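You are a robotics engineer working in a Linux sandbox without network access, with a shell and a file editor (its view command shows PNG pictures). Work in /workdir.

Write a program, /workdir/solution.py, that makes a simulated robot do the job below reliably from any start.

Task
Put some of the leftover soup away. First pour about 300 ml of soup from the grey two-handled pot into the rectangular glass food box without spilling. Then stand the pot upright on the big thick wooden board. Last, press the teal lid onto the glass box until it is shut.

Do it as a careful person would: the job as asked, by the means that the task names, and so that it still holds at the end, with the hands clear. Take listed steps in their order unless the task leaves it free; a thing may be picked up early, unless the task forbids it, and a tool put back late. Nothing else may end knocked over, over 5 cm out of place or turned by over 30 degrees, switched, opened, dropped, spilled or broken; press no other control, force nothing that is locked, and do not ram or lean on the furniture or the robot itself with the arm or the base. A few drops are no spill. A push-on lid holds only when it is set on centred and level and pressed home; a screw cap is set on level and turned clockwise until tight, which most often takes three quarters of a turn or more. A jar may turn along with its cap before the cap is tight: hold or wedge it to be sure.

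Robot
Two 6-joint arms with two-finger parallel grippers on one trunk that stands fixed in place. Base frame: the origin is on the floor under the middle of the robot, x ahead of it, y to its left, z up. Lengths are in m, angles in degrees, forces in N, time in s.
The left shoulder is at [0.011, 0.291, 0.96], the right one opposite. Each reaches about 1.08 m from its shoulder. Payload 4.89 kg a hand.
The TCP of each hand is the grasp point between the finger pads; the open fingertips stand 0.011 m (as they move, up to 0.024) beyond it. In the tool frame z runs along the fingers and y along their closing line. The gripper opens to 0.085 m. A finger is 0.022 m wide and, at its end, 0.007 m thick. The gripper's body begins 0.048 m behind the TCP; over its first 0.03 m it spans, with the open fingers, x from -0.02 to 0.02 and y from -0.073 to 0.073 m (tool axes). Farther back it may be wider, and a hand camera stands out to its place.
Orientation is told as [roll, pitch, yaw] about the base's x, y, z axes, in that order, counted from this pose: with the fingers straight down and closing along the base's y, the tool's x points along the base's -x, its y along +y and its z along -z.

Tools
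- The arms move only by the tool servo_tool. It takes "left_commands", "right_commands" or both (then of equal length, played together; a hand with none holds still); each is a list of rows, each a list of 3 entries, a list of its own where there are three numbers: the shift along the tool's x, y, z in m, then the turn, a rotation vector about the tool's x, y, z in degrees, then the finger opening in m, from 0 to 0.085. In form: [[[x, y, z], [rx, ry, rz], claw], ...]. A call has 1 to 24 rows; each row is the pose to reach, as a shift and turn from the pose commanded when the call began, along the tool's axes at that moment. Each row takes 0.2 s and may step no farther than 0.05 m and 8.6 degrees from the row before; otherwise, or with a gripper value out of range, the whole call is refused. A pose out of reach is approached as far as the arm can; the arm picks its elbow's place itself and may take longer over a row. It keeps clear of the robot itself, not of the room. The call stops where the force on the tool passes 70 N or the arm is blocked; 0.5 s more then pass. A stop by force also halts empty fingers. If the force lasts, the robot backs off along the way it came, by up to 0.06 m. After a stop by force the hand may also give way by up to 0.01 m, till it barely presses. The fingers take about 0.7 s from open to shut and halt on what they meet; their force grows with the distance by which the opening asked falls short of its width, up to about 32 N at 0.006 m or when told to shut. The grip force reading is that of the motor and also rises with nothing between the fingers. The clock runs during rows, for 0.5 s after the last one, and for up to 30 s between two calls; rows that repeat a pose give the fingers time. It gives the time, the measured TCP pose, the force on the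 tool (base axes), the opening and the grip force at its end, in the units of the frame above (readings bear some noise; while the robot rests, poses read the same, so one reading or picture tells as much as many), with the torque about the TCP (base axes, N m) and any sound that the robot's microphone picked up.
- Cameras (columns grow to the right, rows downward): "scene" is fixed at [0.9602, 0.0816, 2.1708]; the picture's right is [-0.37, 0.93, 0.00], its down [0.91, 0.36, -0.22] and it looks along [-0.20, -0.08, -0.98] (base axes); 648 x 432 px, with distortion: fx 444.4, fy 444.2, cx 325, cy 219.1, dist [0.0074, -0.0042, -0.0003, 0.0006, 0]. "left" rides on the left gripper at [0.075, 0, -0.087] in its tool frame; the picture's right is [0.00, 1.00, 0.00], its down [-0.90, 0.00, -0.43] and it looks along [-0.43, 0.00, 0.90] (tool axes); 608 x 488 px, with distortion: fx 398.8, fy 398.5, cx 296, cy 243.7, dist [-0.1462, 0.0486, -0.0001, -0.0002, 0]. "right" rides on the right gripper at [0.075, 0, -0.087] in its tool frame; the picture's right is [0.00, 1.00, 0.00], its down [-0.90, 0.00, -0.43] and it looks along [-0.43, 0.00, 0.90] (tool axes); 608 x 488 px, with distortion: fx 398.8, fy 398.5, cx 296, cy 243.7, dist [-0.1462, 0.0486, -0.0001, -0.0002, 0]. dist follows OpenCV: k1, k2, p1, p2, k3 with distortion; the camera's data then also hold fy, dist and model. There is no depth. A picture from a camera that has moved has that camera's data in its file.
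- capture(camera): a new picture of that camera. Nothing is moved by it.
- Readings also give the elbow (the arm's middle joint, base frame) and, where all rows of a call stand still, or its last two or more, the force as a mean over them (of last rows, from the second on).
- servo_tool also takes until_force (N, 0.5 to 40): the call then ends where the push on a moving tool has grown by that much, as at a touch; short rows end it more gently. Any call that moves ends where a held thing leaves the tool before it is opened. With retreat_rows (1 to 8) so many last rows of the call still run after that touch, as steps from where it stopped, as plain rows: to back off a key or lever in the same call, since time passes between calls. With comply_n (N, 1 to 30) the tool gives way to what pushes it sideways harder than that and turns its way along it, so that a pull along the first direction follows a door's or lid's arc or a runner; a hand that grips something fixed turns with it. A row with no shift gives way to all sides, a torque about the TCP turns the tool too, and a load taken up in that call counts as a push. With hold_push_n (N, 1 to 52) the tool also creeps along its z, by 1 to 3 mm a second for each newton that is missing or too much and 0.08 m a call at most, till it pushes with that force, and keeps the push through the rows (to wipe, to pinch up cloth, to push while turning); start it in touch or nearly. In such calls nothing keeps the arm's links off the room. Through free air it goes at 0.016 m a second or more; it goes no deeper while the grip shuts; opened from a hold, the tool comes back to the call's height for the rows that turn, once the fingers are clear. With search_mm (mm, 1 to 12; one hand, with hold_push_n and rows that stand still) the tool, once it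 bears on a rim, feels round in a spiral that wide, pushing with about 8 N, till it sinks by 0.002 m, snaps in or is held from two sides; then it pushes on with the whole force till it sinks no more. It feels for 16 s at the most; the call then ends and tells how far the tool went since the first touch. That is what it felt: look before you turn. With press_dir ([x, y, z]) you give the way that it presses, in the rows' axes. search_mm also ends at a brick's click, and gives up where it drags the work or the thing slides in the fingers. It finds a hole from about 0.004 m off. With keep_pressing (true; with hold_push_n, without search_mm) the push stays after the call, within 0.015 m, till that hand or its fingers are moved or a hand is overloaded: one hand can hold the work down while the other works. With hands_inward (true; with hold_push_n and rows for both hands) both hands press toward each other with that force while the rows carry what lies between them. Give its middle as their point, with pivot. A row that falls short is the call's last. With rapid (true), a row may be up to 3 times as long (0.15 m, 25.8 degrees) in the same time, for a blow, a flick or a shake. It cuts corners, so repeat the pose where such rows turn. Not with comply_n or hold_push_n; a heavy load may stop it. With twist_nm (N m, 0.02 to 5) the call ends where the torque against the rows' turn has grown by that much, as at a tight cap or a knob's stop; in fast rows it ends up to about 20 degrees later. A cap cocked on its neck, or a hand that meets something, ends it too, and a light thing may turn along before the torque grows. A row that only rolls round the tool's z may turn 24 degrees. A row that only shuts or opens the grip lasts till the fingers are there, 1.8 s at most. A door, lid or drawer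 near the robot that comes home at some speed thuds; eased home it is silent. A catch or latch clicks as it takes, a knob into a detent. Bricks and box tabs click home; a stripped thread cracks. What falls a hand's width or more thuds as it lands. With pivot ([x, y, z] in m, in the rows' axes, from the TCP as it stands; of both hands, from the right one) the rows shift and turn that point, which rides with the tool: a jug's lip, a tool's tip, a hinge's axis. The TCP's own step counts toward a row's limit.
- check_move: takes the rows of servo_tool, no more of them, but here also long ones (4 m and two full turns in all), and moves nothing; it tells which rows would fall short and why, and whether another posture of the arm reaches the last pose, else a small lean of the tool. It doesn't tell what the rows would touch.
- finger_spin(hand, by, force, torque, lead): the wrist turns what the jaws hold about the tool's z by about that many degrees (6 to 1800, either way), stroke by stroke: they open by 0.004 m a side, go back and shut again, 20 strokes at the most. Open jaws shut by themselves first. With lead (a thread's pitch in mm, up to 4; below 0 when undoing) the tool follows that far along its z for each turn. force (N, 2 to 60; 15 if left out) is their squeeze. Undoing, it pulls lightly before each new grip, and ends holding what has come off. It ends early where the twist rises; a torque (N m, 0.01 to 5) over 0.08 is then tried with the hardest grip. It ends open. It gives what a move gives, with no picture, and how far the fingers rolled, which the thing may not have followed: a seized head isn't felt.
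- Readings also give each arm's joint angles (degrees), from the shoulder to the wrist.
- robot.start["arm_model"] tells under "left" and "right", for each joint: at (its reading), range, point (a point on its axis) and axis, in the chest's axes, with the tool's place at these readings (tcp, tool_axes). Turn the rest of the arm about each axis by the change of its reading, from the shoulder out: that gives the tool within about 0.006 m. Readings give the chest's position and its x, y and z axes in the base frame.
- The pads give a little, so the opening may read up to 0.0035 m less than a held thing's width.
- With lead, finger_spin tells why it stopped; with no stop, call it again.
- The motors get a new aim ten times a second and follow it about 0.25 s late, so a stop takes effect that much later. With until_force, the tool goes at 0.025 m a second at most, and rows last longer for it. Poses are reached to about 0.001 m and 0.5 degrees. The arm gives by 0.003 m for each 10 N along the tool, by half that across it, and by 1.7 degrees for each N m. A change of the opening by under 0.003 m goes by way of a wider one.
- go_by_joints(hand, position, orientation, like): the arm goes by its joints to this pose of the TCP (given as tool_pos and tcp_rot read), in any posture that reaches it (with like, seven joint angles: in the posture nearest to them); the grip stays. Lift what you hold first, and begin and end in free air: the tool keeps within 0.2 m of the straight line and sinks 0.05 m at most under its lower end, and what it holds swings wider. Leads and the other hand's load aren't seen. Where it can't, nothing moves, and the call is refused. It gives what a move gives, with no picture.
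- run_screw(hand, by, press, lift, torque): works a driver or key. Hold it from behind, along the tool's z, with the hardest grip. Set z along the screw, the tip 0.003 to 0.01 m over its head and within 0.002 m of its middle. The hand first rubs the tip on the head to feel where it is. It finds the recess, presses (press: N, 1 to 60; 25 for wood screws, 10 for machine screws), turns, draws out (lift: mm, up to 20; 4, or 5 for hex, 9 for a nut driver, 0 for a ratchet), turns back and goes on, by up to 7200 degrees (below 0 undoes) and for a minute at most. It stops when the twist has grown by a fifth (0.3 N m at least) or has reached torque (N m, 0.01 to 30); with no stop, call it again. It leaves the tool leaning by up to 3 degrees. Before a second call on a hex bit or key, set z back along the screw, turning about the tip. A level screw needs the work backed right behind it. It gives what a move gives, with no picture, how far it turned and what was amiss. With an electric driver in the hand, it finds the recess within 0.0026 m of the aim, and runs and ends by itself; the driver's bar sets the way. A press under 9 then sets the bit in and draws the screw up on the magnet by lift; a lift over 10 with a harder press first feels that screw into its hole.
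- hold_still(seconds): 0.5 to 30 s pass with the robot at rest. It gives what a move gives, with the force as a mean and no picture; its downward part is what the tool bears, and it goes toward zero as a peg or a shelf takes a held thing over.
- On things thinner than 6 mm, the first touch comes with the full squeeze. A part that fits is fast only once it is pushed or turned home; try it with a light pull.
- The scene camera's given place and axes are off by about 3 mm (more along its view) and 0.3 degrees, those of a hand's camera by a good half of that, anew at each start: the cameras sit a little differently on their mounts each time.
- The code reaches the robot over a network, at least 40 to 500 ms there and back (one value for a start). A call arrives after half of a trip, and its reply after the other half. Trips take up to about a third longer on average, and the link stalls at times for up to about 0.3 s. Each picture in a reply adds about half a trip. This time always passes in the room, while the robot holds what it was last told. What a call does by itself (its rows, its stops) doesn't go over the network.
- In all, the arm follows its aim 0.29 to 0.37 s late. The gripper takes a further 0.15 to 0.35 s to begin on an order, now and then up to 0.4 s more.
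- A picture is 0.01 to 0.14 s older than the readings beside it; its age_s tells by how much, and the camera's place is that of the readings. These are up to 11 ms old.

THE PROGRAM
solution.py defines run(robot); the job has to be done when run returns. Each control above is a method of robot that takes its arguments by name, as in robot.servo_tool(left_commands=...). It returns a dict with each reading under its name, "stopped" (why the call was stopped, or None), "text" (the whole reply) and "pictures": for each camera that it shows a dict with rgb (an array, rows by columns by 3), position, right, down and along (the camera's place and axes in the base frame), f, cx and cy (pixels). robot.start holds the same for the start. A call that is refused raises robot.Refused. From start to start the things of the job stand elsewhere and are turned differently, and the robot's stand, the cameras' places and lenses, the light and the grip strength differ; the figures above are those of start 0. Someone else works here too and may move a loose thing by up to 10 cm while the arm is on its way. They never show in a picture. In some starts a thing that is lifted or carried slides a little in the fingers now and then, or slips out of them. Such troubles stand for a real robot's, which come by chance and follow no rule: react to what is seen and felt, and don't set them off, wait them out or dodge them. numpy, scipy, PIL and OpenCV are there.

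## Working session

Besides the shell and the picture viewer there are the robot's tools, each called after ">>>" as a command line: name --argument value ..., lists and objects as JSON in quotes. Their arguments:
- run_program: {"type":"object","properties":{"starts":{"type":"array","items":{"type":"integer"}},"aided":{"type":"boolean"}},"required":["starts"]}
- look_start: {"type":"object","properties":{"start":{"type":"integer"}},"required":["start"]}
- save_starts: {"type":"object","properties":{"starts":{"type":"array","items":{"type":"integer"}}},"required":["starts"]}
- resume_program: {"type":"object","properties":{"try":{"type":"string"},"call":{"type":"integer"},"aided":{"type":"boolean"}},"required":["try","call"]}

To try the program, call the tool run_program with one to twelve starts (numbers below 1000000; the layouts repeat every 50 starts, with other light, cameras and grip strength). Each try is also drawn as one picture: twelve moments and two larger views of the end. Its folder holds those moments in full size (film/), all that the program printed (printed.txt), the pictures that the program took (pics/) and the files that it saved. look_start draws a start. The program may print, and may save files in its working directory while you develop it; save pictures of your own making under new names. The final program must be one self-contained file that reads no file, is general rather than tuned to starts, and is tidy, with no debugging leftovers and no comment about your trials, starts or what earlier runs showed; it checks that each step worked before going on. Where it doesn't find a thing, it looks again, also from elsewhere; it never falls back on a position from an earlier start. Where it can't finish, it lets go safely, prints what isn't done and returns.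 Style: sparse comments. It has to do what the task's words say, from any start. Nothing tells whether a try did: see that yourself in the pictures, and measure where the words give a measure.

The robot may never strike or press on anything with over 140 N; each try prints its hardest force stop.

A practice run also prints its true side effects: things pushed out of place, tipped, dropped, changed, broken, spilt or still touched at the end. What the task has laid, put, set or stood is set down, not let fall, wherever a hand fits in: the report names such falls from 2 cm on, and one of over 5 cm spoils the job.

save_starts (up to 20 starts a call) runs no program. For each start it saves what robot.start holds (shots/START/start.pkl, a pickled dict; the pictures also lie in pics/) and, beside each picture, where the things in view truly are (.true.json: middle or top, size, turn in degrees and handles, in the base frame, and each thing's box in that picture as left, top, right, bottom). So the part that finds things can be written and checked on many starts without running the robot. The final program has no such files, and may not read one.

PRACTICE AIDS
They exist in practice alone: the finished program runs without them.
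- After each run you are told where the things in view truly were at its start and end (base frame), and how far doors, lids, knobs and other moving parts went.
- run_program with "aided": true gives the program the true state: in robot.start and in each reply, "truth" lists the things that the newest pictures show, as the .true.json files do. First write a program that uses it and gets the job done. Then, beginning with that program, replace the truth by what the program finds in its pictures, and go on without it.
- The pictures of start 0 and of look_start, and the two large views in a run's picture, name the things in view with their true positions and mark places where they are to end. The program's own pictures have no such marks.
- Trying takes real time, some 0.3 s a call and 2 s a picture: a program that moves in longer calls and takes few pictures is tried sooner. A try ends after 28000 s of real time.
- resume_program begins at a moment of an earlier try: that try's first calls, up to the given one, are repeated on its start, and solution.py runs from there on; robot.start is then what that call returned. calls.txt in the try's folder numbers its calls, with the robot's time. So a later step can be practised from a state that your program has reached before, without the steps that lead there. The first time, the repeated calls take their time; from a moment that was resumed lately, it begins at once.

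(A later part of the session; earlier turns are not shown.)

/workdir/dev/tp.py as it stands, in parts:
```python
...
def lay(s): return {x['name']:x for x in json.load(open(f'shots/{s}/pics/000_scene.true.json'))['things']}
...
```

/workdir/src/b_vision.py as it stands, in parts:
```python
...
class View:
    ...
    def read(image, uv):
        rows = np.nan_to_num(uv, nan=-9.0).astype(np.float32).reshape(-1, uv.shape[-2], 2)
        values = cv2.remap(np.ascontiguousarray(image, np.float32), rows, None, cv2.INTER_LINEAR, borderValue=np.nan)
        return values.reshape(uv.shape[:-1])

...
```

```bash
cd /workdir && cat src/e_eyes.py src/f_pot.py dev/dbg.py dev/run_pot.py dev/x1.py
```

```text
# ---------------------------------------------------------------- looking

SAFE_Z = 1.16
PARKED = {hand: pose([0.40, 0.36 * SIDE[hand], 1.27], FINGERS_DOWN) for hand in HANDS}
SURVEY = {hand: shift(0.57, 0.25 * SIDE[hand], 1.35) @ turn(Y, -5) @ pose([0, 0, 0], FINGERS_DOWN) for hand in HANDS}


class Eyes:
    def __init__(self, robot, arms):
        self.robot, self.arms = robot, arms
        self.correction = {camera: np.zeros(3) for camera in HANDS + ("scene",)}

    def look(self, *cameras):
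        return [View(self.robot.capture(camera=camera)["pictures"][camera], self.correction[camera]) for camera in cameras]

    def park(self, *hands):
        for hand in hands:
            low = SAFE_Z - self.arms.aim[hand][2, 3]
            if low > 0:
                self.arms.move_by([hand], low * Z)
            if differs(self.arms.aim[hand], PARKED[hand], 0.01, 3) or self.arms.is_flipped(hand):
                if not self.arms.travel(hand, PARKED[hand]):
                    raise Failure(f"the {hand} arm finds no way back")

    def point(self, hand, target, distance=0.36, skip=0):
        """Bring a hand's camera to where it sees the target, clear of the other arm."""
        other = self.arms.posture(HANDS[hand == "left"]).line()
        for T in view_poses(hand, target, distance, SAFE_Z)[skip:]:
            if np.linalg.norm(Posture(hand, T).line()[:, None] - other, axis=-1).min() > 0.17:
                self.arms.opening[hand] = FULLY_OPEN
                return self.arms.travel(hand, T)
        return False

    @staticmethod
    def spot(views, shape, near=None):
        """The thing's pose in these views, or None."""
        fits = [search(views, shape, near)] + ([] if near is None else [refine(views, shape, near)])
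        T, contrast = max(fits, key=lambda fit: fit[1].sum())
        return T if contrast.max() > shape.least else None

    def find(self, shape, views=(), near=None):
        """Use the views at hand, then look again from elsewhere."""
        T = self.spot(views, shape, near) if views else None
        targets = [np.array([x, y, COUNTER_Z]) for x in (0.72, 0.9) for y in (0.25, -0.1, -0.45)]
        if near is not None:
            targets.insert(0, near[:3, 3])
        for target in targets:
            for hand in HANDS[::1 if target[1] > 0 else -1]:
                if T is None:
                    self.park(HANDS[hand == "left"])
                    self.point(hand, target, 0.45)
                    views = self.look(hand, "scene")
                    T = self.spot(views, shape, near) if near is not None else None
                    T = self.spot(views, shape) if T is None else T
        if T is None:
            raise Failure(f"the {shape.name} is nowhere to be seen")
        return T

    def align_scene(self, scene, shape, T):
        """The hand cameras are the more exact ones: shift the scene camera till it agrees with them on this thing."""
        seen, contrast = refine([scene], shape, T, (0.025, 0.012, 0.004))
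        if contrast[0] > shape.least and not differs(seen, T, 0.03, 4):
            self.correction["scene"] = scene.eye - scene.picture["position"] + T[:3, 3] - seen[:3, 3]


# ---------------------------------------------------------------- the pot

SOUP_WEIGHT = 3.0
HANDLE_OPENING = 0.03
HELD_HANDLE = (0.006, 0.02)


class PotWork:
    def __init__(self, arms, eyes):
        self.arms, self.eyes = arms, eyes
        self.grips = None
        self.poured = 0.0

    def survey(self):
        self.arms.opening.update(dict.fromkeys(HANDS, FULLY_OPEN))
        for hand in HANDS:
            self.arms.travel(hand, SURVEY[hand])
        *close, scene = self.eyes.look(*HANDS, "scene")
        self.edge = np.median([counter_edge(view, -0.25, 0.3) for view in close + [scene]])
        self.pot = facing_ahead(self.eyes.find(POT, close))
        self.eyes.align_scene(scene, POT, self.pot)
        views = close + [View(scene.picture, self.eyes.correction["scene"])]
        self.box = self.eyes.find(EMPTY_BOX, views)
        self.board = self.eyes.find(BOARD, views)

    def is_still_there(self, cameras):
        seen = self.eyes.spot(self.eyes.look(*cameras), POT, self.pot)
        return seen is not None and not differs(seen, self.pot, 0.007, 4)

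    def holds_handle(self, hand):
        return HELD_HANDLE[0] < self.arms.width(hand) < HELD_HANDLE[1]

    def take(self):
        """Get both handles in the fingers, turning the pot on the counter first where they are out of reach."""
        for attempt in range(9):
            self.survey()
            solids = [box_solid(self.box), board_solid(self.board)]
            later = [min(plan_pour(grips, self.box)[1], plan_stand(grips, self.board)[1]) for grips in HANDLE_GRIPS]
            rooms = [min(pick_room(grips, self.pot, solids), 0.015) + min(room - 0.01, 0) for grips, room in zip(HANDLE_GRIPS, later)]
            best = int(np.argmax(rooms))
            if rooms[best] - min(max(later) - 0.01, 0) > (0.008 if attempt < 3 else 0.002):
                if self.grasp(HANDLE_GRIPS[best]):
                    return
            else:
                self.drag(*plan_drag(self.pot, solids, self.edge, later)[1:3])
        raise Failure("the pot's handles could not be grasped")

    def drag(self, hand, path):
        arms = self.arms
        self.eyes.park(HANDS[hand == "left"])
        arms.opening[hand] = HANDLE_OPENING
        if not arms.travel(hand, shift(z=0.15) @ path[0]):
            return
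        arms.move({hand: shift(z=0.06) @ path[0]})
        if self.is_still_there((hand, "scene")) and arms.move({hand: path[0]}, step=0.01, until_force=8):
            arms.set_fingers([hand], 0.0)
            if self.holds_handle(hand):
                arms.follow({hand: [blend(A, B, s) for A, B in zip(path, path[1:]) for s in (0.5, 1.0)]})
            arms.set_fingers([hand], HANDLE_OPENING)
        arms.move_by([hand], 0.04 * Z, step=0.015)
        arms.move_by([hand], 0.11 * Z)

    def hands_at(self, pot, grips, back=0.0):
        return {hand: pot @ grips[hand] @ shift(z=-back) for hand in HANDS}

    def grasp(self, grips):
        arms = self.arms
        arms.opening.update(dict.fromkeys(HANDS, HANDLE_OPENING))
        if not all(arms.travel(hand, T) for hand, T in self.hands_at(shift(z=0.12) @ self.pot, grips, 0.06).items()):
            return False
        if (arms.move(self.hands_at(self.pot, grips, 0.06), step=0.03) and self.is_still_there(HANDS + ("scene",))
                and arms.move(self.hands_at(self.pot, grips), step=0.01, until_force=8)):
            arms.set_fingers(HANDS, 0.0)
            if all(map(self.holds_handle, HANDS)):
                self.grips = grips
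                return True
        self.let_go()
        return False

    def let_go(self):
        arms = self.arms
        arms.set_fingers(HANDS, HANDLE_OPENING)
        self.grips = None
        arms.move({hand: arms.aim[hand] @ shift(z=-0.05) for hand in HANDS}, step=0.015)
        arms.move_by(HANDS, 0.11 * Z)

    def carry(self, pots):
        arrived = self.arms.follow({hand: [pot @ self.grips[hand] for pot in pots] for hand in HANDS})
        self.pot = pots[-1] if arrived else self.arms.aim["left"] @ np.linalg.inv(self.grips["left"])
        if not all(map(self.holds_handle, HANDS)):
            raise Failure("a handle of the pot slipped out")
        if not arrived:
            raise Failure("the arms were stopped while they carried the pot")

    def carry_to(self, goal, step=0.03, angle=3.0):
        distance, degrees = apart(self.pot, goal)
        self.carry(eased(self.pot, goal, max(step, distance / 15.2), max(angle, degrees / 15.2)))

    def weight(self, seconds):
        return sum(self.arms.loads(seconds).values())

    def hover_over_box(self):
        for _ in range(4):
            self.heading = plan_pour(self.grips, self.box)[0]
            self.carry_to(pouring(self.box, self.heading, 0))
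            seen = self.eyes.spot(self.eyes.look("scene"), EMPTY_BOX, self.box)
            if seen is None or not differs(seen, self.box, 0.012, 10):
                return
            self.box = seen
        raise Failure("the glass box doesn't stay in its place")

    def tilt(self, start, end, speed):
        count = int(np.ceil(abs(end - start) / speed * np.pi / 2)) + 1
        shares = (1 - np.cos(np.pi * np.arange(1, count + 1) / count)) / 2
        self.carry([pouring(self.box, self.heading, start + s * (end - start)) for s in shares])
        return end

    def pour(self):
        self.carry_to(flat(*self.pot[:2, 3], CARRY_Z, yaw_of(self.pot)), step=0.015)
        self.hover_over_box()
        full = self.weight(30)
        angle = self.tilt(0, 30, 2.5)
        while self.poured < SOUP_WEIGHT - 0.1 and angle < 80:
            missing = SOUP_WEIGHT - self.poured
            angle = self.tilt(angle, angle + np.clip(3.5 * missing, 0.7, 4), 0.6)
            self.weight(2)
            self.poured = full - self.weight(6 if missing > 1.6 else 20)
        self.tilt(angle, 0, 4.5)
        self.poured = full - self.weight(30)

    def stand_on_board(self):
        for _ in range(4):
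            goal = plan_stand(self.grips, self.board)[0]
            halfway = blend(self.pot, goal, 0.5)
            self.carry_to(flat(*halfway[:2, 3], self.pot[2, 3], yaw_of(halfway)))
            self.carry_to(shift(z=0.025) @ goal)
            seen = self.eyes.spot(self.eyes.look("scene"), BOARD, self.board)
            if seen is None or board_solid(seen).beside(goal[:3, 3]) < board_solid(self.board).beside(goal[:3, 3]) + 0.025:
                break
            self.board = seen
        self.set_down()

    def set_down(self):
        """Lower each hand till it bears nothing, so that the pot settles on a sloping board too."""
        arms = self.arms
        arms.move_by(HANDS, (COUNTER_Z + HANDLE_HEIGHT - self.pot[2, 3]) * Z, step=0.006, until_force=5)
        for _ in range(14):
            loads = arms.loads(1)
            if max(map(abs, loads.values())) < 2.5:
                break
            arms.move({hand: shift(z=-np.clip(0.0003 * load, -0.002, 0.003)) @ arms.aim[hand] for hand, load in loads.items()})
        self.let_go()


# ---- development logging (never part of the final file)
import pickle as _pk, time as _tm
_log = open("log.txt", "w"); _S = {"truth": {}, "n": 0, "t": 0, "robot": None}
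def L(*a): print("%6.1f" % _S["t"], *a, file=_log, flush=True)
def _p(T): return "None" if T is None else "(%.4f %.4f %.4f %.1f)" % (*T[:3, 3], yaw_of(T))
_NAMES = {"pot": "enamel pot", "glass box": "glass food box", "lid": "box lid", "board": "pastry board"}
def _err(shape, T):
    t = _S["truth"].get(_NAMES[shape.name])
    if t is None or T is None: return ""
    return "err %.1f %.1f %.1f" % (*(1000 * (T[:2, 3] - t["centre"][:2])), (yaw_of(T) + 90 * (shape.name == "pot") - t["yaw"] + 90) % 180 - 90)
class _Proxy:
    def __init__(s, r): s.r = r; s.start = r.start; s.Refused = r.Refused; s.seen(r.start)
    def seen(s, r):
        for t in r.get("truth") or []:
            o = _S["truth"].get(t["name"])
            if t["name"] in _NAMES.values() and (o is None or o["centre"] != t["centre"] or abs((o["yaw"] - t["yaw"] + 180) % 360 - 180) > 0 or o["tilt"] != t["tilt"]):
                L("   TRUTH", t["name"], t["centre"], t["yaw"], "tilt", t["tilt"], t["foot_top_z"])
            _S["truth"][t["name"]] = t
    def __getattr__(s, name):
        def call(**kw):
            _S["n"] += 1
            try: r = getattr(s.r, name)(**kw)
            except s.Refused as e: L("  REFUSED", name, str(e)[:150]); raise
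            _S["t"] = r.get("clock", _S["t"])
            if name == "capture":
                s.seen(r)
                _pk.dump({"pic": r["pictures"][kw["camera"]], "truth": _S["truth"]}, open("c%03d_%s.pkl" % (_S["n"], kw["camera"]), "wb"))
                return r
            hs = [h for h in HANDS if h + "_commands" in kw or kw.get("hand") == h or name == "hold_still"]
            odd = {k: v for k, v in r.items() if not k.startswith(("left_", "right_", "left joints", "right joints")) and k not in ("clock", "text", "pictures", "truth", "chest position", "chest axes", "arm_model") and v}
            L("  #%d" % _S["n"], name[:5], *["%s %s %s F%s M%s w%.4f/%.0f" % (h[0], r[h + "_tool_pos"], r[h + "_tcp_rot"], r.get(h + "_mean force", r[h + "_contact_force"]), r[h + "_wrist_torque"], r[h + "_grip_width"], r[h + "_grip_force"]) for h in hs], str(odd)[:300] if odd else "")
            return r
        return call
def _trace(cls, names):
    for n in names:
        def wrap(f, n=n):
            def g(self, *a, **k):
                L(">", n, *[("%.3f" % x if isinstance(x, float) else _p(x) if isinstance(x, np.ndarray) and x.shape == (4, 4) else x) for x in a if isinstance(x, (str, int, float)) or isinstance(x, np.ndarray) and x.shape == (4, 4)])
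                r = f(self, *a, **k)
                if r is not None: L("<", n, _p(r) if isinstance(r, np.ndarray) and r.shape == (4, 4) else str(r)[:100])
                return r
            return g
        if hasattr(cls, n): setattr(cls, n, wrap(getattr(cls, n)))
_trace(PotWork, "survey drag grasp let_go hover_over_box tilt pour stand_on_board set_down weight is_still_there".split())
if "LidWork" in globals(): _trace(LidWork, [n for n, f in vars(LidWork).items() if type(f).__name__ == "function" and n[0] != "_" and not n.startswith("holds")])
_spot = Eyes.spot
def _spot2(views, shape, near=None):
    T = _spot(views, shape, near)
    L("  spot", shape.name, _p(T), _err(shape, T), "" if T is None else np.round([v.match(shape, T[None], 0.004)[0][0] for v in views], 2))
    return T
Eyes.spot = staticmethod(_spot2)
_plan_drag = plan_drag
def plan_drag(*a):
    r = _plan_drag(*a); L("  plan_drag %.3f" % r[0], r[1], _p(a[0]), "->", _p(r[3]), np.round(a[3], 3)); return r
_run = run
def run(robot):
    t0 = _tm.time()
    try: _run(_Proxy(robot))
    except Exception:
        import traceback; L(traceback.format_exc()); raise
    finally: L("end, real %.0f s" % (_tm.time() - t0))


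def run(robot):
    arms = Arms(robot)
    eyes = Eyes(robot, arms)
    work = PotWork(arms, eyes)
    try:
        work.take()
        work.pour()
        work.stand_on_board()
        eyes.park(*HANDS)
        eyes.point("left", work.box[:3, 3]); v=eyes.look("left","scene")
        eyes.park("left")
        eyes.point("right", work.box[:3, 3]); v=eyes.look("right")
    except Failure as e:
        print("FAIL", e)
    print("poured %.2f"%work.poured)


def run(robot):
    import time
    arms = Arms(robot); eyes = Eyes(robot, arms); w = PotWork(arms, eyes)
    arms.reading.update(robot.hold_still(seconds=0.5))
    arms.opening = dict.fromkeys(HANDS, 0.0)
    w.grips = min(HANDLE_GRIPS, key=lambda g: apart(arms.aim['left'] @ np.linalg.inv(g['left']), arms.aim['right'] @ np.linalg.inv(g['right']))[1])
    w.box = flat(0.699, 0.185, 0.979, 11) ; w.heading = 0
    w.pot = pouring(flat(0.6988, 0.1845, 0.979, 11), 0, 0); arms.aim = w.hands_at(w.pot, w.grips); print([apart(arms.aim[h], arms.pose(h)) for h in HANDS])
    w.box = shift(0.039) @ w.box
    w.carry_to(pouring(w.box, 0, 0))
    def T(): L("real", round(time.time() - t0))
    t0 = time.time()
    full = w.weight(8); T()
    a = w.tilt(0, 42, 3); T()
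    w.weight(3); T()
    a = w.tilt(a, 51, 0.9); T()
    eyes.look("left", "right")
    w.weight(1); eyes.look("left"); w.weight(3); T()
    a = w.tilt(a, 58.5, 1.5)
    eyes.look("left"); w.weight(1); w.weight(2); T()
    a = w.tilt(a, 0, 4.5); T()
    print(full - w.weight(8)); T()
    w.carry_to(shift(0.1, -0.35) @ w.pot); eyes.look("scene"); T()
    w.set_down() if False else None
    eyes.look("left")
```

```bash
cd /workdir && cat dev/lib0.py dev/e5.py dev/e4.py dev/vis0.py dev/mont.py dev/tp.py dev/tv.py; cat shots/1/pics/000_scene.true.json | head -150
```

```text
import numpy as np, cv2, pickle
from scipy.spatial.transform import Rotation as Rot
R0=np.diag([-1.,1,-1]); HANDS=('left','right')
def unit(v): v=np.asarray(v,float); return v/np.linalg.norm(v)
def rotv(axis,deg): return Rot.from_rotvec(unit(axis)*np.radians(deg)).as_matrix()
def rz(d): return rotv([0,0,1],d)
def pose(p,R=np.eye(3)):
    T=np.eye(4);T[:3,:3]=R;T[:3,3]=p;return T
def from_rpy(r): return Rot.from_euler('xyz',r,degrees=True).as_matrix()@R0
def to_rpy(R): return Rot.from_matrix(R@R0).as_euler('xyz',degrees=True)
def frame(z,y):
    z=unit(z);y=np.asarray(y,float);y=unit(y-z*(y@z));return np.column_stack([np.cross(y,z),y,z])
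def blend(A,B,s):
    w=Rot.from_matrix(A[:3,:3].T@B[:3,:3]).as_rotvec()
    return pose(A[:3,3]*(1-s)+B[:3,3]*s,A[:3,:3]@Rot.from_rotvec(w*s).as_matrix())
def gap(A,B):
    return np.linalg.norm(A[:3,3]-B[:3,3]),np.degrees(Rot.from_matrix(A[:3,:3].T@B[:3,:3]).magnitude())
CAM=pose([0.075,0,-0.087],np.column_stack([[0,1,0],[-0.9029,0,-0.43],[-0.43,0,0.9029]]))
def look_pose(eye,target,right):
    z=unit(np.array(target)-eye);x=np.array(right,float);x=unit(x-z*(x@z))
    return pose(eye,np.column_stack([x,np.cross(z,x),z]))@np.linalg.inv(CAM)
class Bot:
    def __init__(s,robot):
        s.r=robot;s.last=robot.start;s.n=0
        s.cmd={h:s.meas(h) for h in HANDS}
        s.grip={h:min(.085,max(0,s.last[h+'_grip_width'])) for h in HANDS}
    def meas(s,h): return pose(s.last[h+'_tool_pos'],from_rpy(s.last[h+'_tcp_rot']))
    def F(s,h): return np.array(s.last[h+'_contact_force'])
    def show(s,tag='',hands=HANDS):
        L=s.last
        print(tag,(L['stopped'] or '')[:60],L.get('sound') or '',end='')
        for h in hands:
            print('   ',h[0],L[h+'_tool_pos'],L[h+'_tcp_rot'],'F',L[h+'_contact_force'],'mF',L.get(h+'_mean force'),'M',L[h+'_wrist_torque'],'w',L[h+'_grip_width'],L[h+'_grip_force'],'q',L[h+'_joint angles'],'err %.4f %.1f'%gap(s.cmd[h],s.meas(h)))
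    def take(s,r):
        s.last={**s.last,'sound':None,'left_mean force':None,'right_mean force':None,**r}; return r
    def play(s,paths,grips=None,**kw):
        n=len(next(iter(paths.values())))
        for h,g in (grips or {}).items(): s.grip[h]=g
        for i in range(0,n,24):
            args={}
            for h,P in paths.items():
                inv=np.linalg.inv(s.cmd[h]);rows=[]
                for T in P[i:i+24]:
                    D=inv@T
                    rows.append([D[:3,3].tolist(),np.degrees(Rot.from_matrix(D[:3,:3]).as_rotvec()).tolist(),float(s.grip[h])])
                args[h+'_commands']=rows
            r=s.take(s.r.servo_tool(**args,**kw))
            short=[k for k in r if 'reach' in k]
            if short: print('SHORT',short,[r[k] for k in short])
            if r['stopped'] or short:
                for h in paths: s.cmd[h]=s.meas(h)
                return r['stopped'] or 'short'
            for h,P in paths.items(): s.cmd[h]=P[i:i+24][-1]
    def move(s,goals,v=.04,w=7,grips=None,ease=False,**kw):
        n=1
        for h,T in goals.items():
            d,a=gap(s.cmd[h],T);n=max(n,d/v,a/w)
        n=int(np.ceil(n*(1.57 if ease else 1)))
        ss=np.arange(1,n+1)/n
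        if ease: ss=(1-np.cos(np.pi*ss))/2
        return s.play({h:[blend(s.cmd[h],T,u) for u in ss] for h,T in goals.items()},grips,**kw)
    def fingers(s,grips):
        return s.play({h:[s.cmd[h]] for h in grips},grips)
    def joints(s,h,T,like=None):
        kw={} if like is None else {'like':[float(x) for x in like]}
        r=s.take(s.r.go_by_joints(hand=h,position=T[:3,3].tolist(),orientation=to_rpy(T[:3,:3]).tolist(),**kw))
        s.cmd[h]=s.meas(h) if r['stopped'] else T
        return r['stopped']
    def still(s,t): return s.take(s.r.hold_still(seconds=t))
    def cap(s,c,name=None):
        r=s.r.capture(camera=c);p=r['pictures'][c]
        if name: pickle.dump({'pic':p,'truth':r.get('truth'),'last':{k:v for k,v in s.last.items() if k!='pictures'}},open(name+'.pkl','wb'))
        return p
def truth(r,name):
    for t in r['truth']:
        if t['name']==name: return t
L1,L2,D4,D5,D6=.425,.392,.134,.1,.242
BASE=np.array([.06,-.42,.96]);MIR=np.array([1,-1,1.]);UP=np.array([0,0,1.])
QLO=np.array([-170,-95,2,-66,-170,-175]);QHI=np.array([170,112,164,273,170,175])
def ik(h,T,flip):
    T=np.asarray(T);m=MIR if h=='left' else np.ones(3)
    x,z,p=T[...,:3,0]*m,T[...,:3,2]*m,T[...,:3,3]*m
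    W=p-D6*z-BASE
    rho=np.hypot(W[...,0],W[...,1])
    q1=np.arctan2(W[...,1],W[...,0])-np.arcsin(np.clip(D4/rho,-1,1))
    u=np.stack([np.cos(q1),np.sin(q1),0*q1],-1);n=np.cross(UP,u)
    c5=np.clip((z*n).sum(-1),-1+1e-9,1-1e-9);q5=np.arccos(c5)*(-1 if flip else 1)
    a5=np.cross((z-n*c5[...,None])/np.sin(q5)[...,None],n)
    pit=np.arctan2(-a5[...,2],(a5*u).sum(-1))
    W4=W-D5*a5;r=(W4*u).sum(-1);hh=W4[...,2]
    reach=np.hypot(r,hh)
    q3=np.arccos(np.clip((reach**2-L1**2-L2**2)/(2*L1*L2),-1,1))
    q2=np.arctan2(r,hh)-np.arctan2(L2*np.sin(q3),L1+L2*np.cos(q3))
    q4=(q2+q3-pit+np.radians(76))%(2*np.pi)-np.radians(76)
    q6=np.arctan2((x*np.cross(z,-a5)).sum(-1),-(x*a5).sum(-1))
    return np.degrees(np.stack([q1,q2,q3,q4,q5,q6],-1)),reach
def like(q): return [q[0],q[1],0,*q[2:]]
def run(robot):
    b=Bot(robot);h='left'
    box=truth(robot.start,'glass food box');lid=truth(robot.start,'box lid')
    def tp(): 
        r=robot.capture(camera='scene');print([(t['centre'],t['yaw'],t['tilt'],t['foot_top_z']) for t in (truth(r,'box lid'),truth(r,'glass food box')) if t])
    Lp=pose(lid['centre'])
    G=pose([-.106,0,0],frame(rz(25)@[1,0,0],[0,0,1]))
    pre=Lp@G@pose([0,0,-.035])
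    T=pose([0.03,0,.2])@pre
    print(ik(h,T,1))
    b.joints(h,T,like(ik(h,T,1)[0]));b.show('flip',[h])
    b.move({h:pre},grips={h:.03});b.cap(h);b.show('pre',[h])
    b.move({h:Lp@G},v=.02);b.show('at',[h])
    b.fingers({h:0});b.show('shut',[h]);b.cap(h)
    b.move({h:pose([0,0,.15])@Lp@G},v=.02);b.still(10);b.show('lifted',[h]);tp()
    b.move({'right':look_pose(np.array([.5,.12,1.08]),[.62,.4,1.075],[0,0,1])},grips={'right':.085}) if False else None
    B=pose([*box['centre'][:2],.979],rz(box['yaw']-180))
    def lidpose(dx,dz,t): return B@pose([.097+dx,0,dz],rotv([0,1,0],t))@pose([-.097,0,0])
    b.move({h:lidpose(.002,.06,6)@G});b.move({h:lidpose(.002,.015,6)@G},v=.02);b.show('over',[h]);b.cap(h);tp()
    for dz in (.010,.007,.004,.002,0,-.002):
        b.move({h:lidpose(.002,dz,6)@G});b.still(2);b.show('dz %.3f'%dz,[h])
    b.cap(h);tp()
    b.move({h:lidpose(.002,0,4)@G});b.still(2);b.show('t4',[h])
    b.fingers({h:.02});b.show('open',[h]);b.cap(h);tp()
    b.move({h:pose([-.035,0,0.002])@b.cmd[h]},v=.004);b.show('out',[h]);b.cap(h);tp()
    b.move({h:pose([0,0,.2])@b.cmd[h]})
    T=look_pose(np.array([.74,.29,1.22]),[.84,.29,.95],[0,1,0])
    b.joints(h,T,like(ik(h,T,0)[0]));b.fingers({h:.085});b.cap(h)
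    Rg=rotv([0,1,0],-10)@R0
    b.move({h:pose([*box['centre'][:2],1.025],Rg)},grips={h:0})
    b.move({h:pose([*box['centre'][:2],1.0],Rg)},v=.0015,until_force=4);b.show('touch',[h])
    for k in range(8):
        b.move({h:pose([0,0,-.002])@b.cmd[h]});b.show('push',[h])
        if b.F(h)[2]>45: break
    
    b.move({h:T},grips={h:.085});b.cap(h);tp()
def grip(h,phi,beta,x0=-.004,deep=.003):
    s=1 if h=='left' else -1;f=np.radians(phi)
    return pose([x0,s*.158,0],rotv([1,0,0],s*beta)@frame([np.sin(f),-s*np.cos(f),0],[0,0,-s]))@pose([0,0,deep])
def run(robot):
    b=Bot(robot)
    pot=truth(robot.start,'enamel pot');box=truth(robot.start,'glass food box')
    P=pose([*pot['centre'][:2],1.008],rz(pot['yaw']%180-90))
    G={h:grip(h,35,32) for h in HANDS}
    def at(P,back=0): return {h:P@G[h]@pose([0,0,-back]) for h in HANDS}
    def carry(A,B,n): return b.play({h:[blend(A,B,(1-np.cos(np.pi*u))/2)@G[h] for u in np.arange(1,n+1)/n] for h in HANDS})
    def tp(): print(truth(robot.capture(camera='scene'),'enamel pot'))
    def W(): return -(b.last['left_mean force'][2]+b.last['right_mean force'][2])
    for h,T in at(P,.06).items():
        T=pose([0,0,.15])@T
        b.joints(h,T,like(ik(h,T,0)[0]));b.show('joints',[h])
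    b.move(at(P,.06),grips={h:.03 for h in HANDS});b.show('pre')
    b.move(at(P),v=.02);b.show('at')
    b.fingers({h:0 for h in HANDS});b.show('shut')
    b.cap('left');b.cap('right')
    P1=pose([0,0,.1])@P
    carry(P,P1,12);b.still(20);b.show('lift');tp();W0=W();print(W0)
    lip=np.array([.121,0,.01])
    def tilt(a,z): 
        R=rotv([0,1,0],a); return pose(np.array([box['centre'][0]-.04,box['centre'][1],z])-R@lip,R)
    A=tilt(0,1.12)
    carry(P1,A,24);b.show('over')
    for a,z in [(20,1.095),(36,1.06),(40,1.05),(42,1.045),(44,1.04),(46,1.04),(48,1.04),(50,1.035),(52,1.035),(54,1.03),(56,1.03),(58,1.03),(60,1.03)]:
        B=tilt(a,z)
        if carry(A,B,14 if a<38 else 6): break
        A=B;b.still(3);w1=W();b.still(5);print('tilt',a,'poured %.2f %.2f'%(W0-w1,W0-W()))
        if a%6==0: b.show();tp()
        if W0-W()>2.9: break
    b.cap('left');b.cap('right');tp()
    B=tilt(35,1.07);carry(A,B,10)
    carry(B,tilt(0,1.12),20);b.still(20);b.show('back');tp();print(W0-W())
    carry(tilt(0,1.12),P1,24);tp();b.cap('left')
import numpy as np, cv2, pickle, json
def project(pic,P):
    d=np.asarray(P,float)-pic['position']
    z=d@pic['along'];x=d@pic['right']/z;y=d@pic['down']/z
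    k1,k2,p1,p2,k3=pic['dist'];r2=x*x+y*y;g=1+r2*(k1+r2*(k2+r2*k3))
    return np.stack([pic['cx']+pic['f']*(x*g+2*p1*x*y+p2*(r2+2*x*x)),pic['cy']+pic['fy']*(y*g+p1*(r2+2*y*y)+2*p2*x*y)],-1)
def ortho(pic,c,z,half,res):
    u=np.arange(-half,half,res)
    X,Y=np.meshgrid(c[0]+u,c[1]+u,indexing='ij')
    uv=project(pic,np.stack([X,Y,np.full_like(X,z)],-1)).astype(np.float32)
    return cv2.remap(pic['rgb'][...,::-1],uv[...,0],uv[...,1],cv2.INTER_CUBIC)
def grid(im,half,res,step=.01):
    im=im.copy();o=im.copy()
    for k in range(-40,41):
        p=int(round((half+k*step)/res))
        col=(0,0,255) if k%5==0 else (255,255,255)
        cv2.line(o,(p,0),(p,9999),col,1);cv2.line(o,(0,p),(9999,p),col,1)
    return cv2.addWeighted(im,.75,o,.25,0)
def loadpic(base):
    p=json.load(open(base+'.json'));p={k:(np.array(v) if isinstance(v,list) else v) for k,v in p.items()}
    p['rgb']=cv2.imread(base+'.png')[...,::-1].copy();return p
import cv2,sys,numpy as np
def mont(ims,cols,out):
    h=max(i.shape[0] for i in ims);w=max(i.shape[1] for i in ims)
    rows=(len(ims)+cols-1)//cols
    M=np.zeros((rows*h,cols*w,3),np.uint8)
    for k,i in enumerate(ims):
        M[k//cols*h:k//cols*h+i.shape[0],k%cols*w:k%cols*w+i.shape[1]]=i
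    cv2.imwrite(out,M)
if __name__=='__main__':
    mont([cv2.imread(f) for f in sys.argv[3:]],int(sys.argv[2]),sys.argv[1])
import json,pickle,time,sys
exec(''.join(open('src/'+f).read() for f in ('a_geom.py','b_vision.py','c_arms.py','d_plan.py')))
def lay(s): return {x['name']:x for x in json.load(open(f'shots/{s}/pics/000_scene.true.json'))['things']}
def world(s):
    L=lay(s);p,b,d=L['enamel pot'],L['glass food box'],L['pastry board']
    v=View(pickle.load(open(f'shots/{s}/start.pkl','rb'))['pictures']['scene'])
    return facing_ahead(flat(*p['centre'][:2],1.008,p['yaw']-90)),flat(*b['centre'][:2],.979,b['yaw']),flat(*d['centre'][:2],.945,d['yaw']),round(counter_edge(v,-.2,.6)*20)/20
if __name__=='__main__':
  for s in range(40):
    pot,box,board,edge=world(s);t0=time.time()
    so=[box_solid(box),board_solid(board)]
    P=[plan_pour(g,box) for g in HANDLE_GRIPS];S=[plan_stand(g,board) for g in HANDLE_GRIPS]
    later=[min(p[1],q[1]) for p,q in zip(P,S)]
    now=[float(pick_room(g,pot,so)) for g in HANDLE_GRIPS]
    t1=time.time();w,h,tools,res=plan_drag(pot,so,edge,later)
    print('%2d'%s,'pour',*['%3.0f'%(1000*p[1]) for p in P],'h',P[0][0],'| stand',*['%3.0f'%(-1000*board_solid(board).beside(p[0][:3,3])) for p in S],'| now %4.0f'%(1000*max(now)),'| drag %3.0f'%(1000*w),h[0],np.round(100*(res[:2,3]-pot[:2,3])),'%3.0f>%3.0f'%(yaw_of(pot),yaw_of(res)),*['%3.0f'%(1000*pick_room(g,res,so)) for g in HANDLE_GRIPS],'%.1f %.1f'%(t1-t0,time.time()-t1))
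import json,pickle,time,sys
exec(open('src/a_geom.py').read()+open('src/b_vision.py').read())
def lay(s): return {x['name']:x for x in json.load(open(f'shots/{s}/pics/000_scene.true.json'))['things']}
def err(T,t,off=0): return '%5.1f %5.1f %5.1f'%(*(1000*(T[:2,3]-t['centre'][:2])),(yaw_of(T)+off-t['yaw']+90)%180-90)
ALL=((POT,'enamel pot',90),(EMPTY_BOX,'glass food box',0),(BOARD,'pastry board',0),(LID,'box lid',0))
def line(vs,L,which=ALL):
    o=''
    for sh,n,off in which:
        T,q=search(vs,sh)
        o+=' | %s q%.2f'%(err(T,L[n],off) if n in L else '%.3f %.3f %3.0f'%(*T[:2,3],(yaw_of(T)+90)%180-90),q)
    return o
if __name__=='__main__':
  if sys.argv[1]=='scene':
    for s in range(40):
        v=View(pickle.load(open(f'shots/{s}/start.pkl','rb'))['pictures']['scene']);print('%2d'%s,line([v],lay(s)))
  else:
    for s in (24,26,13,19,27,36,3,16,15,34,17,5):
        V={n:View(pickle.load(open(f'runs/010_start{s}/{n}.pkl','rb'))['pic']) for n in('sl','sr')}
        print('%2d'%s,'L',line([V['sl']],lay(s),ALL[1::2]),'R',line([V['sr']],lay(s),ALL[:3]))
{"time_s": 0.0, "things": [{"name": "enamel pot", "centre": [0.738, -0.008, 0.969], "size": [0.336, 0.242, 0.098], "yaw": 91.0, "tilt": 0, "foot_top_z": [0.92, 1.018], "handles": [[0.742, -0.166, 1.008], [0.734, 0.15, 1.008]], "box": [292, 174, 408, 261]}, {"name": "glass food box", "centre": [0.844, 0.289, 0.95], "size": [0.194, 0.134, 0.059], "yaw": 179.0, "tilt": 0, "foot_top_z": [0.92, 0.979], "box": [428, 201, 485, 271]}, {"name": "pastry board", "centre": [0.957, -0.446, 0.92], "size": [0.42, 0.376, 0.04], "yaw": 180.0, "tilt": 0, "foot_top_z": [0.9, 0.94], "box": [142, 241, 292, 414]}, {"name": "box lid", "centre": [0.62, 0.4, 0.925], "size": [0.206, 0.142, 0.01], "yaw": 180.0, "tilt": 0, "foot_top_z": [0.92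, 0.929], "box": [442, 130, 496, 195]}]}
```

View /workdir/start0/pics/000_scene.png

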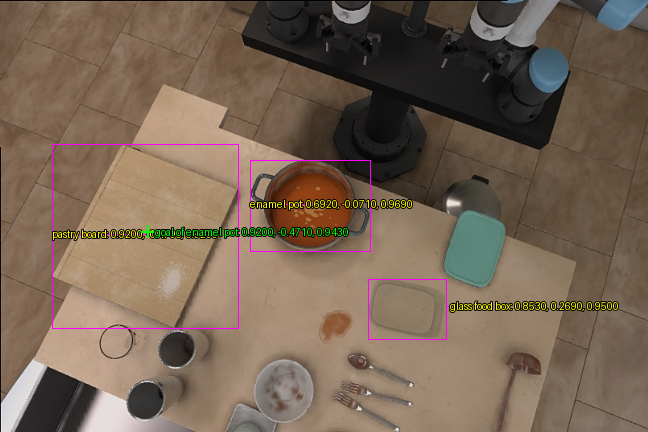

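```bash
cd /workdir && cat > /tmp/a.py <<'E'
import sys; sys.path.insert(0,'dev')
exec(open('dev/tp.py').read().split("if __name__")[0])
for s in range(40):
    L=lay(s);p=pickle.load(open(f'shots/{s}/start.pkl','rb'))['pictures']['scene']
    b=np.array(L['glass food box']['centre']);d=p['position']-b
    print(s,np.round(p['position'],2),'slant %.0f'%np.degrees(np.arctan2(np.hypot(*d[:2]),d[2])),'mm/px %.1f'%(1000*np.linalg.norm(d)/p['f']),b[:2],L['glass food box']['yaw'],L['box lid']['centre'][:2],L['box lid']['yaw'])
E
python3 /tmp/a.py; ls runs/011_start2 runs/011_start3 runs/013_start2; cat runs/009_start1/printed.txt | tail -30 | cut -c1-260
```

```text
runs/011_start2:
c003_left.pkl
c004_right.pkl
c005_scene.pkl
c009_left.pkl
c010_scene.pkl
c021_left.pkl
c022_right.pkl
c023_scene.pkl
c027_left.pkl
c028_right.pkl
c029_scene.pkl
c034_scene.pkl
c068_scene.pkl
c097_left.pkl
c098_scene.pkl
c101_right.pkl
calls.txt
film
film.png
log.txt
pics
printed.txt
solution.py

runs/011_start3:
c003_left.pkl
c004_right.pkl
c005_scene.pkl
c009_left.pkl
c010_scene.pkl
c021_left.pkl
c022_right.pkl
c023_scene.pkl
c027_left.pkl
c028_right.pkl
c029_scene.pkl
c034_scene.pkl
c068_scene.pkl
c091_left.pkl
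c092_scene.pkl
c096_right.pkl
calls.txt
film
film.png
log.txt
pics
printed.txt
solution.py

runs/013_start2:
c007_left.pkl
c008_right.pkl
c010_left.pkl
c013_left.pkl
c019_scene.pkl
c020_left.pkl
calls.txt
film
film.png
log.txt
pics
printed.txt
solution.py
flip      l [0.5124, 0.385, 1.1249] [90.1, -0.1, -64.9] F [0.1, 0.8, 0.5] mF None M [0.02, -0.02, -0.04] w 0.0854 0.0 q [0.9, -17.9, 0.0, 128.8, 20.9, -116.0, 90.1] err 0.0003 0.2
pre      l [0.4826, 0.3845, 0.9244] [90.1, -0.1, -65.1] F [-0.6, -0.1, -0.5] mF None M [-0.04, 0.0, 0.0] w 0.0306 0.0 q [0.9, 6.3, 0.0, 149.9, 66.3, -115.8, 90.1] err 0.0010 0.2
at      l [0.5138, 0.4002, 0.9254] [90.0, -0.1, -65.1] F [0.6, -0.2, -0.3] mF None M [-0.01, -0.02, 0.01] w 0.0306 0.1 q [-3.1, 8.3, 0.0, 146.6, 64.9, -111.9, 90.1] err 0.0005 0.1
shut      l [0.5141, 0.4001, 0.9254] [90.2, -0.1, -65.1] F [0.6, 0.0, 1.9] mF [0.06, -0.13, 0.27] M [0.04, -0.15, 0.0] w 0.0092 20.8 q [-3.0, 8.5, 0.0, 146.7, 65.5, -111.9, 90.0] err 0.0004 0.2
lifted      l [0.5142, 0.4005, 1.0768] [90.0, -0.1, -65.1] F [-0.1, -0.1, 0.1] mF [0.05, -0.01, -0.08] M [0.0, -0.02, -0.04] w 0.0092 20.7 q [-3.1, -15.5, 0.0, 134.9, 29.4, -111.8, 90.1] err 0.0019 0.1
[([0.62, 0.4, 1.074], 180.0, 2, [1.066, 1.082]), ([0.844, 0.289, 0.95], 179.0, 0, [0.92, 0.979])]
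over      l [0.7418, 0.2904, 1.0153] [84.5, 2.7, -66.0] F [-0.9, 0.1, -0.3] mF None M [0.03, 0.01, -0.01] w 0.0092 20.8 q [11.3, 24.7, 0.0, 97.4, 25.3, -125.4, 91.2] err 0.0008 0.2
[([0.847, 0.289, 1.001], 179.0, 8, [0.982, 1.02]), ([0.844, 0.289, 0.95], 179.0, 0, [0.92, 0.979])]
dz 0.010      l [0.7418, 0.2903, 1.0104] [84.5, 2.7, -66.0] F [0.8, 0.4, -0.1] mF [0.2, -0.03, -0.04] M [0.01, 0.01, -0.01] w 0.0092 20.2 q [11.3, 25.1, 0.0, 97.7, 25.9, -125.4, 91.2] err 0.0009 0.2
dz 0.007      l [0.7419, 0.2913, 1.0074] [84.5, 2.7, -66.0] F [0.4, -0.1, -0.6] mF [0.27, 0.08, -0.04] M [0.0, 0.0, 0.01] w 0.0092 20.8 q [11.2, 25.3, 0.0, 97.9, 26.4, -125.2, 91.2] err 0.0009 0.2
dz 0.004      l [0.7422, 0.2914, 1.0044] [84.6, 2.7, -66.0] F [0.8, -0.2, 0.0] mF [0.03, -0.06, 0.4] M [0.02, -0.05, -0.01] w 0.0092 21.2 q [11.2, 25.5, 0.0, 98.2, 27.1, -125.3, 91.1] err 0.0012 0.2
dz 0.002      l [0.742, 0.2912, 1.0025] [84.7, 2.6, -66.0] F [0.9, -0.5, 0.8] mF [-0.01, -0.15, 0.68] M [0.01, -0.16, 0.04] w 0.0092 20.6 q [11.2, 25.6, 0.0, 98.3, 27.5, -125.3, 91.1] err 0.0010 0.2
dz 0.000      l [0.7422, 0.2911, 1.001] [84.8, 2.6, -66.0] F [0.1, 0.3, 0.6] mF [0.29, -0.05, 1.23] M [0.03, -0.23, -0.02] w 0.0092 20.8 q [11.2, 25.8, 0.0, 98.5, 27.9, -125.3, 91.1] err 0.0014 0.3
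dz -0.002      l [0.7421, 0.2912, 0.9993] [84.9, 2.6, -66.0] F [-0.1, -0.2, 1.4] mF [0.01, 0.05, 1.15] M [0.03, -0.25, 0.01] w 0.0092 21.5 q [11.2, 25.9, 0.0, 98.6, 28.3, -125.3, 91.1] err 0.0015 0.4
[([0.848, 0.289, 0.988], 179.0, 6, [0.972, 1.004]), ([0.844, 0.289, 0.95], 179.0, 0, [0.92, 0.979])]
t4      l [0.7414, 0.2912, 0.9978] [86.4, 1.6, -65.9] F [-0.1, 0.4, 9.9] mF [0.27, 0.36, 9.32] M [0.0, -0.12, 0.0] w 0.0092 21.1 q [11.2, 26.0, 0.0, 99.8, 31.3, -125.3, 91.0] err 0.0047 0.2
open      l [0.7411, 0.2911, 0.9999] [86.5, 1.4, -65.9] F [-1.3, 0.7, 5.9] mF [-0.95, -0.05, 4.83] M [-0.02, -0.02, 0.02] w 0.02 0.1 q [11.2, 25.8, 0.0, 99.8, 31.3, -125.3, 91.1] err 0.0068 0.3
[([0.847, 0.289, 0.988], 180.0, 6, [0.972, 1.004]), ([0.844, 0.289, 0.95], 179.0, 0, [0.92, 0.979])]
out      l [0.7056, 0.2907, 0.9954] [86.4, 1.5, -65.9] F [0.1, 0.6, -0.3] mF None M [0.02, -0.06, -0.02] w 0.0203 0.0 q [12.1, 22.6, 0.0, 105.6, 33.6, -126.2, 91.1] err 0.0003 0.2
[([0.843, 0.29, 0.979], 180.0, 0, [0.975, 0.984]), ([0.843, 0.29, 0.95], 180.0, 0, [0.92, 0.979])]
touch stopped in row 14 (left hand): the force on the tool changed     l [0.8441, 0.289, 1.0094] [-0.1, -10.1, 0.0] F [1.1, -0.5, 0.9] mF None M [0.04, -0.01, 0.03] w 0.0 11.1 q [-0.3, 37.1, 0.0, 63.0, 110.2, 89.8, -0.3] err 0.0000 0.0
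push      l [0.8436, 0.2891, 1.0092] [-0.2, -10.3, 0.0] F [0.5, -0.7, 3.7] mF None M [0.02, -0.06, -0.02] w 0.0 11.0 q [-0.3, 37.0, 0.0, 63.3, 110.5, 89.8, -0.3] err 0.0019 0.2
push      l [0.8436, 0.2891, 1.009] [-0.1, -10.3, -0.1] F [-0.4, -0.4, 7.0] mF None M [-0.01, 0.01, 0.0] w 0.0 11.1 q [-0.3, 37.0, 0.0, 63.2, 110.5, 89.8, -0.3] err 0.0036 0.2
push      l [0.8437, 0.2891, 1.0089] [-0.1, -10.3, -0.1] F [-0.8, -0.6, 9.8] mF None M [-0.02, 0.08, 0.0] w 0.0 10.9 q [-0.3, 37.0, 0.0, 63.3, 110.6, 89.8, -0.3] err 0.0055 0.2
push      l [0.8439, 0.2891, 1.009] [-0.1, -10.3, -0.1] F [-1.1, -0.2, 12.0] mF None M [0.01, 0.09, 0.0] w 0.0 11.6 q [-0.3, 37.0, 0.0, 63.3, 110.7, 89.8, -0.3] err 0.0076 0.2
push      l [0.8439, 0.289, 1.0088] [-0.1, -10.5, -0.1] F [-1.2, -0.5, 17.3] mF None M [-0.01, 0.13, -0.01] w 0.0 11.1 q [-0.3, 37.0, 0.0, 63.4, 110.9, 89.8, -0.3] err 0.0094 0.4
push      l [0.8441, 0.289, 1.0088] [-0.1, -10.5, -0.1] F [-1.6, 0.3, 18.1] mF None M [0.04, 0.13, -0.01] w 0.0 10.9 q [-0.3, 37.1, 0.0, 63.4, 110.9, 89.8, -0.3] err 0.0114 0.4
push      l [0.844, 0.2887, 1.0075] [-0.1, -10.7, -0.1] F [1.1, -0.7, 21.5] mF None M [-0.06, 0.08, 0.02] w 0.0 11.2 q [-0.3, 37.0, 0.0, 63.8, 111.4, 89.8, -0.3] err 0.0121 0.6
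push      l [0.8441, 0.2887, 1.0075] [-0.1, -10.6, -0.1] F [-2.5, 0.8, 24.3] mF None M [0.01, 0.18, 0.0] w 0.0 10.9 q [-0.3, 37.1, 0.0, 63.6, 111.2, 89.8, -0.3] err 0.0141 0.5
[([0.84, 0.29, 0.978], 180.0, 0, [0.973, 0.983]), ([0.84, 0.29, 0.95], 180.0, 0, [0.92, 0.979])]Traceback (most recent call last):
  File "/tmp/a.py", line 6, in <module>
    print(s,np.round(p['position'],2),'slant %.0f'%np.degrees(np.arctan2(np.hypot(*d[:2]),d[2])),'mm/px %.1f'%(1000*np.linalg.norm(d)/p['f']),b[:2],L['glass food box']['yaw'],L['box lid']['centre'][:2],L['box lid']['yaw'])
                                                                                                                                                                               ~^^^^^^^^^^^
KeyError: 'box lid'
```

```bash
cd /workdir && sed -i "s/,L\['box lid'\]\['centre'\]\[:2\],L\['box lid'\]\['yaw'\]/,L.get('box lid',{}).get('centre')/" /tmp/a.py && python3 /tmp/a.py; python3 -c "
import pickle
d=pickle.load(open('shots/1/start.pkl','rb')); print([k for k in d])"; tail -5 runs/009_start1/calls.txt | cut -c1-300
```

```text
0 [0.96 0.08 2.17] slant 10 mm/px 2.8 [0.853 0.269] -81.0 None
1 [ 0.97 -0.12  2.19] slant 19 mm/px 3.1 [0.844 0.289] 179.0 [0.62, 0.4, 0.925]
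2 [0.78 0.05 2.17] slant 7 mm/px 2.1 [0.699 0.185] 11.0 [0.62, 0.4, 0.925]
3 [1.15 0.06 2.13] slant 13 mm/px 2.6 [0.921 0.199] 67.0 None
4 [0.85 0.23 2.15] slant 3 mm/px 3.1 [0.866 0.288] 56.0 [0.62, 0.4, 0.925]
5 [ 0.98 -0.01  2.19] slant 16 mm/px 2.6 [0.67  0.152] -86.0 [0.62, 0.35, 0.925]
6 [ 0.77 -0.44  2.14] slant 27 mm/px 3.8 [0.862 0.168] 10.0 None
7 [0.63 0.04 2.18] slant 7 mm/px 3.4 [0.72  0.167] -87.0 [0.62, 0.4, 0.925]
8 [ 0.98 -0.37  2.15] slant 28 mm/px 3.4 [0.748 0.225] -11.0 [0.62, 0.4, 0.925]
9 [ 0.84 -0.32  2.18] slant 23 mm/px 3.7 [0.816 0.202] 72.0 [0.62, 0.4, 0.925]
10 [0.91 0.21 2.12] slant 6 mm/px 2.5 [0.801 0.206] -13.0 None
11 [ 0.83 -0.1   2.22] slant 14 mm/px 3.0 [0.883 0.214] -111.0 None
12 [0.75 0.11 2.21] slant 4 mm/px 3.3 [0.771 0.194] 43.0 [0.62, 0.45, 0.925]
13 [1.13 0.01 2.16] slant 15 mm/px 2.8 [0.879 0.224] -154.0 [0.62, 0.4, 0.925]
14 [ 1.09 -0.4   2.16] slant 28 mm/px 3.5 [0.756 0.162] 13.0 [0.62, 0.35, 0.925]
15 [ 0.79 -0.47  2.15] slant 29 mm/px 3.8 [0.66  0.175] -151.0 [0.62, 0.4, 0.925]
16 [0.72 0.02 2.22] slant 13 mm/px 3.4 [0.939 0.226] -97.0 None
17 [ 0.85 -0.34  2.15] slant 26 mm/px 3.1 [0.933 0.255] 154.0 [0.67, 0.4, 0.925]
18 [ 1.05 -0.19  2.15] slant 24 mm/px 3.3 [0.734 0.25 ] -12.0 None
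19 [0.94 0.17 2.14] slant 5 mm/px 2.6 [0.855 0.203] 159.0 None
20 [0.7  0.21 2.16] slant 5 mm/px 3.1 [0.808 0.169] -106.0 [0.62, 0.4, 0.925]
21 [ 0.87 -0.12  2.21] slant 13 mm/px 3.1 [0.802 0.154] 172.0 None
22 [0.81 0.14 2.16] slant 5 mm/px 2.9 [0.866 0.237] 142.0 [0.67, 0.45, 0.925]
23 [1.08 0.03 2.11] slant 15 mm/px 2.3 [0.839 0.212] 174.0 [0.62, 0.45, 0.925]
24 [0.53 0.2  2.12] slant 16 mm/px 3.7 [0.854 0.152] -29.0 None
25 [ 0.85 -0.48  2.16] slant 31 mm/px 4.0 [0.872 0.253] 116.0 [0.62, 0.4, 0.925]
26 [0.53 0.07 2.17] slant 13 mm/px 3.6 [0.795 0.139] -143.0 [0.62, 0.35, 0.925]
27 [ 0.9  -0.27  2.21] slant 18 mm/px 3.3 [0.761 0.103] 166.0 None
28 [ 0.97 -0.39  2.17] slant 29 mm/px 3.8 [0.859 0.27 ] -10.0 None
29 [ 0.73 -0.29  2.19] slant 20 mm/px 3.8 [0.728 0.165] 5.0 None
30 [ 1.05 -0.4   2.12] slant 30 mm/px 3.5 [0.669 0.179] -18.0 None
31 [ 0.89 -0.14  2.19] slant 18 mm/px 3.0 [0.709 0.222] 106.0 [0.62, 0.45, 0.925]
32 [ 0.98 -0.19  2.19] slant 21 mm/px 3.2 [0.657 0.15 ] 180.0 None
33 [0.8  0.28 2.12] slant 3 mm/px 3.1 [0.864 0.285] -67.0 None
34 [0.5  0.08 2.17] slant 15 mm/px 3.8 [0.827 0.118] -177.0 None
35 [ 1.03 -0.29  2.18] slant 26 mm/px 3.5 [0.66  0.176] -10.0 None
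36 [0.85 0.01 2.16] slant 10 mm/px 2.5 [0.691 0.154] 106.0 [0.62, 0.35, 0.925]
37 [ 0.88 -0.25  2.19] slant 23 mm/px 3.7 [0.763 0.269] 161.0 None
38 [ 0.93 -0.21  2.21] slant 16 mm/px 3.2 [0.858 0.152] 164.0 [0.62, 0.35, 0.925]
39 [ 0.84 -0.32  2.19] slant 23 mm/px 3.8 [0.797 0.189] 66.0 None
['stopped', 'text', 'clock', 'left_tool_pos', 'left_tcp_rot', 'left_contact_force', 'left_wrist_torque', 'left_grip_width', 'left_grip_force', 'left_joint angles', 'left_elbow', 'right_tool_pos', 'right_tcp_rot', 'right_contact_force', 'right_wrist_torque', 'right_grip_width', 'right_grip_force', 'right_joint angles', 'right_elbow', 'chest position', 'chest axes', 'pictures', 'arm_model']
48 96.3 s servo_tool
49 97.5 s servo_tool
50 99.9 s servo_tool
51 100.4 s capture
52 101.1 s capture
```

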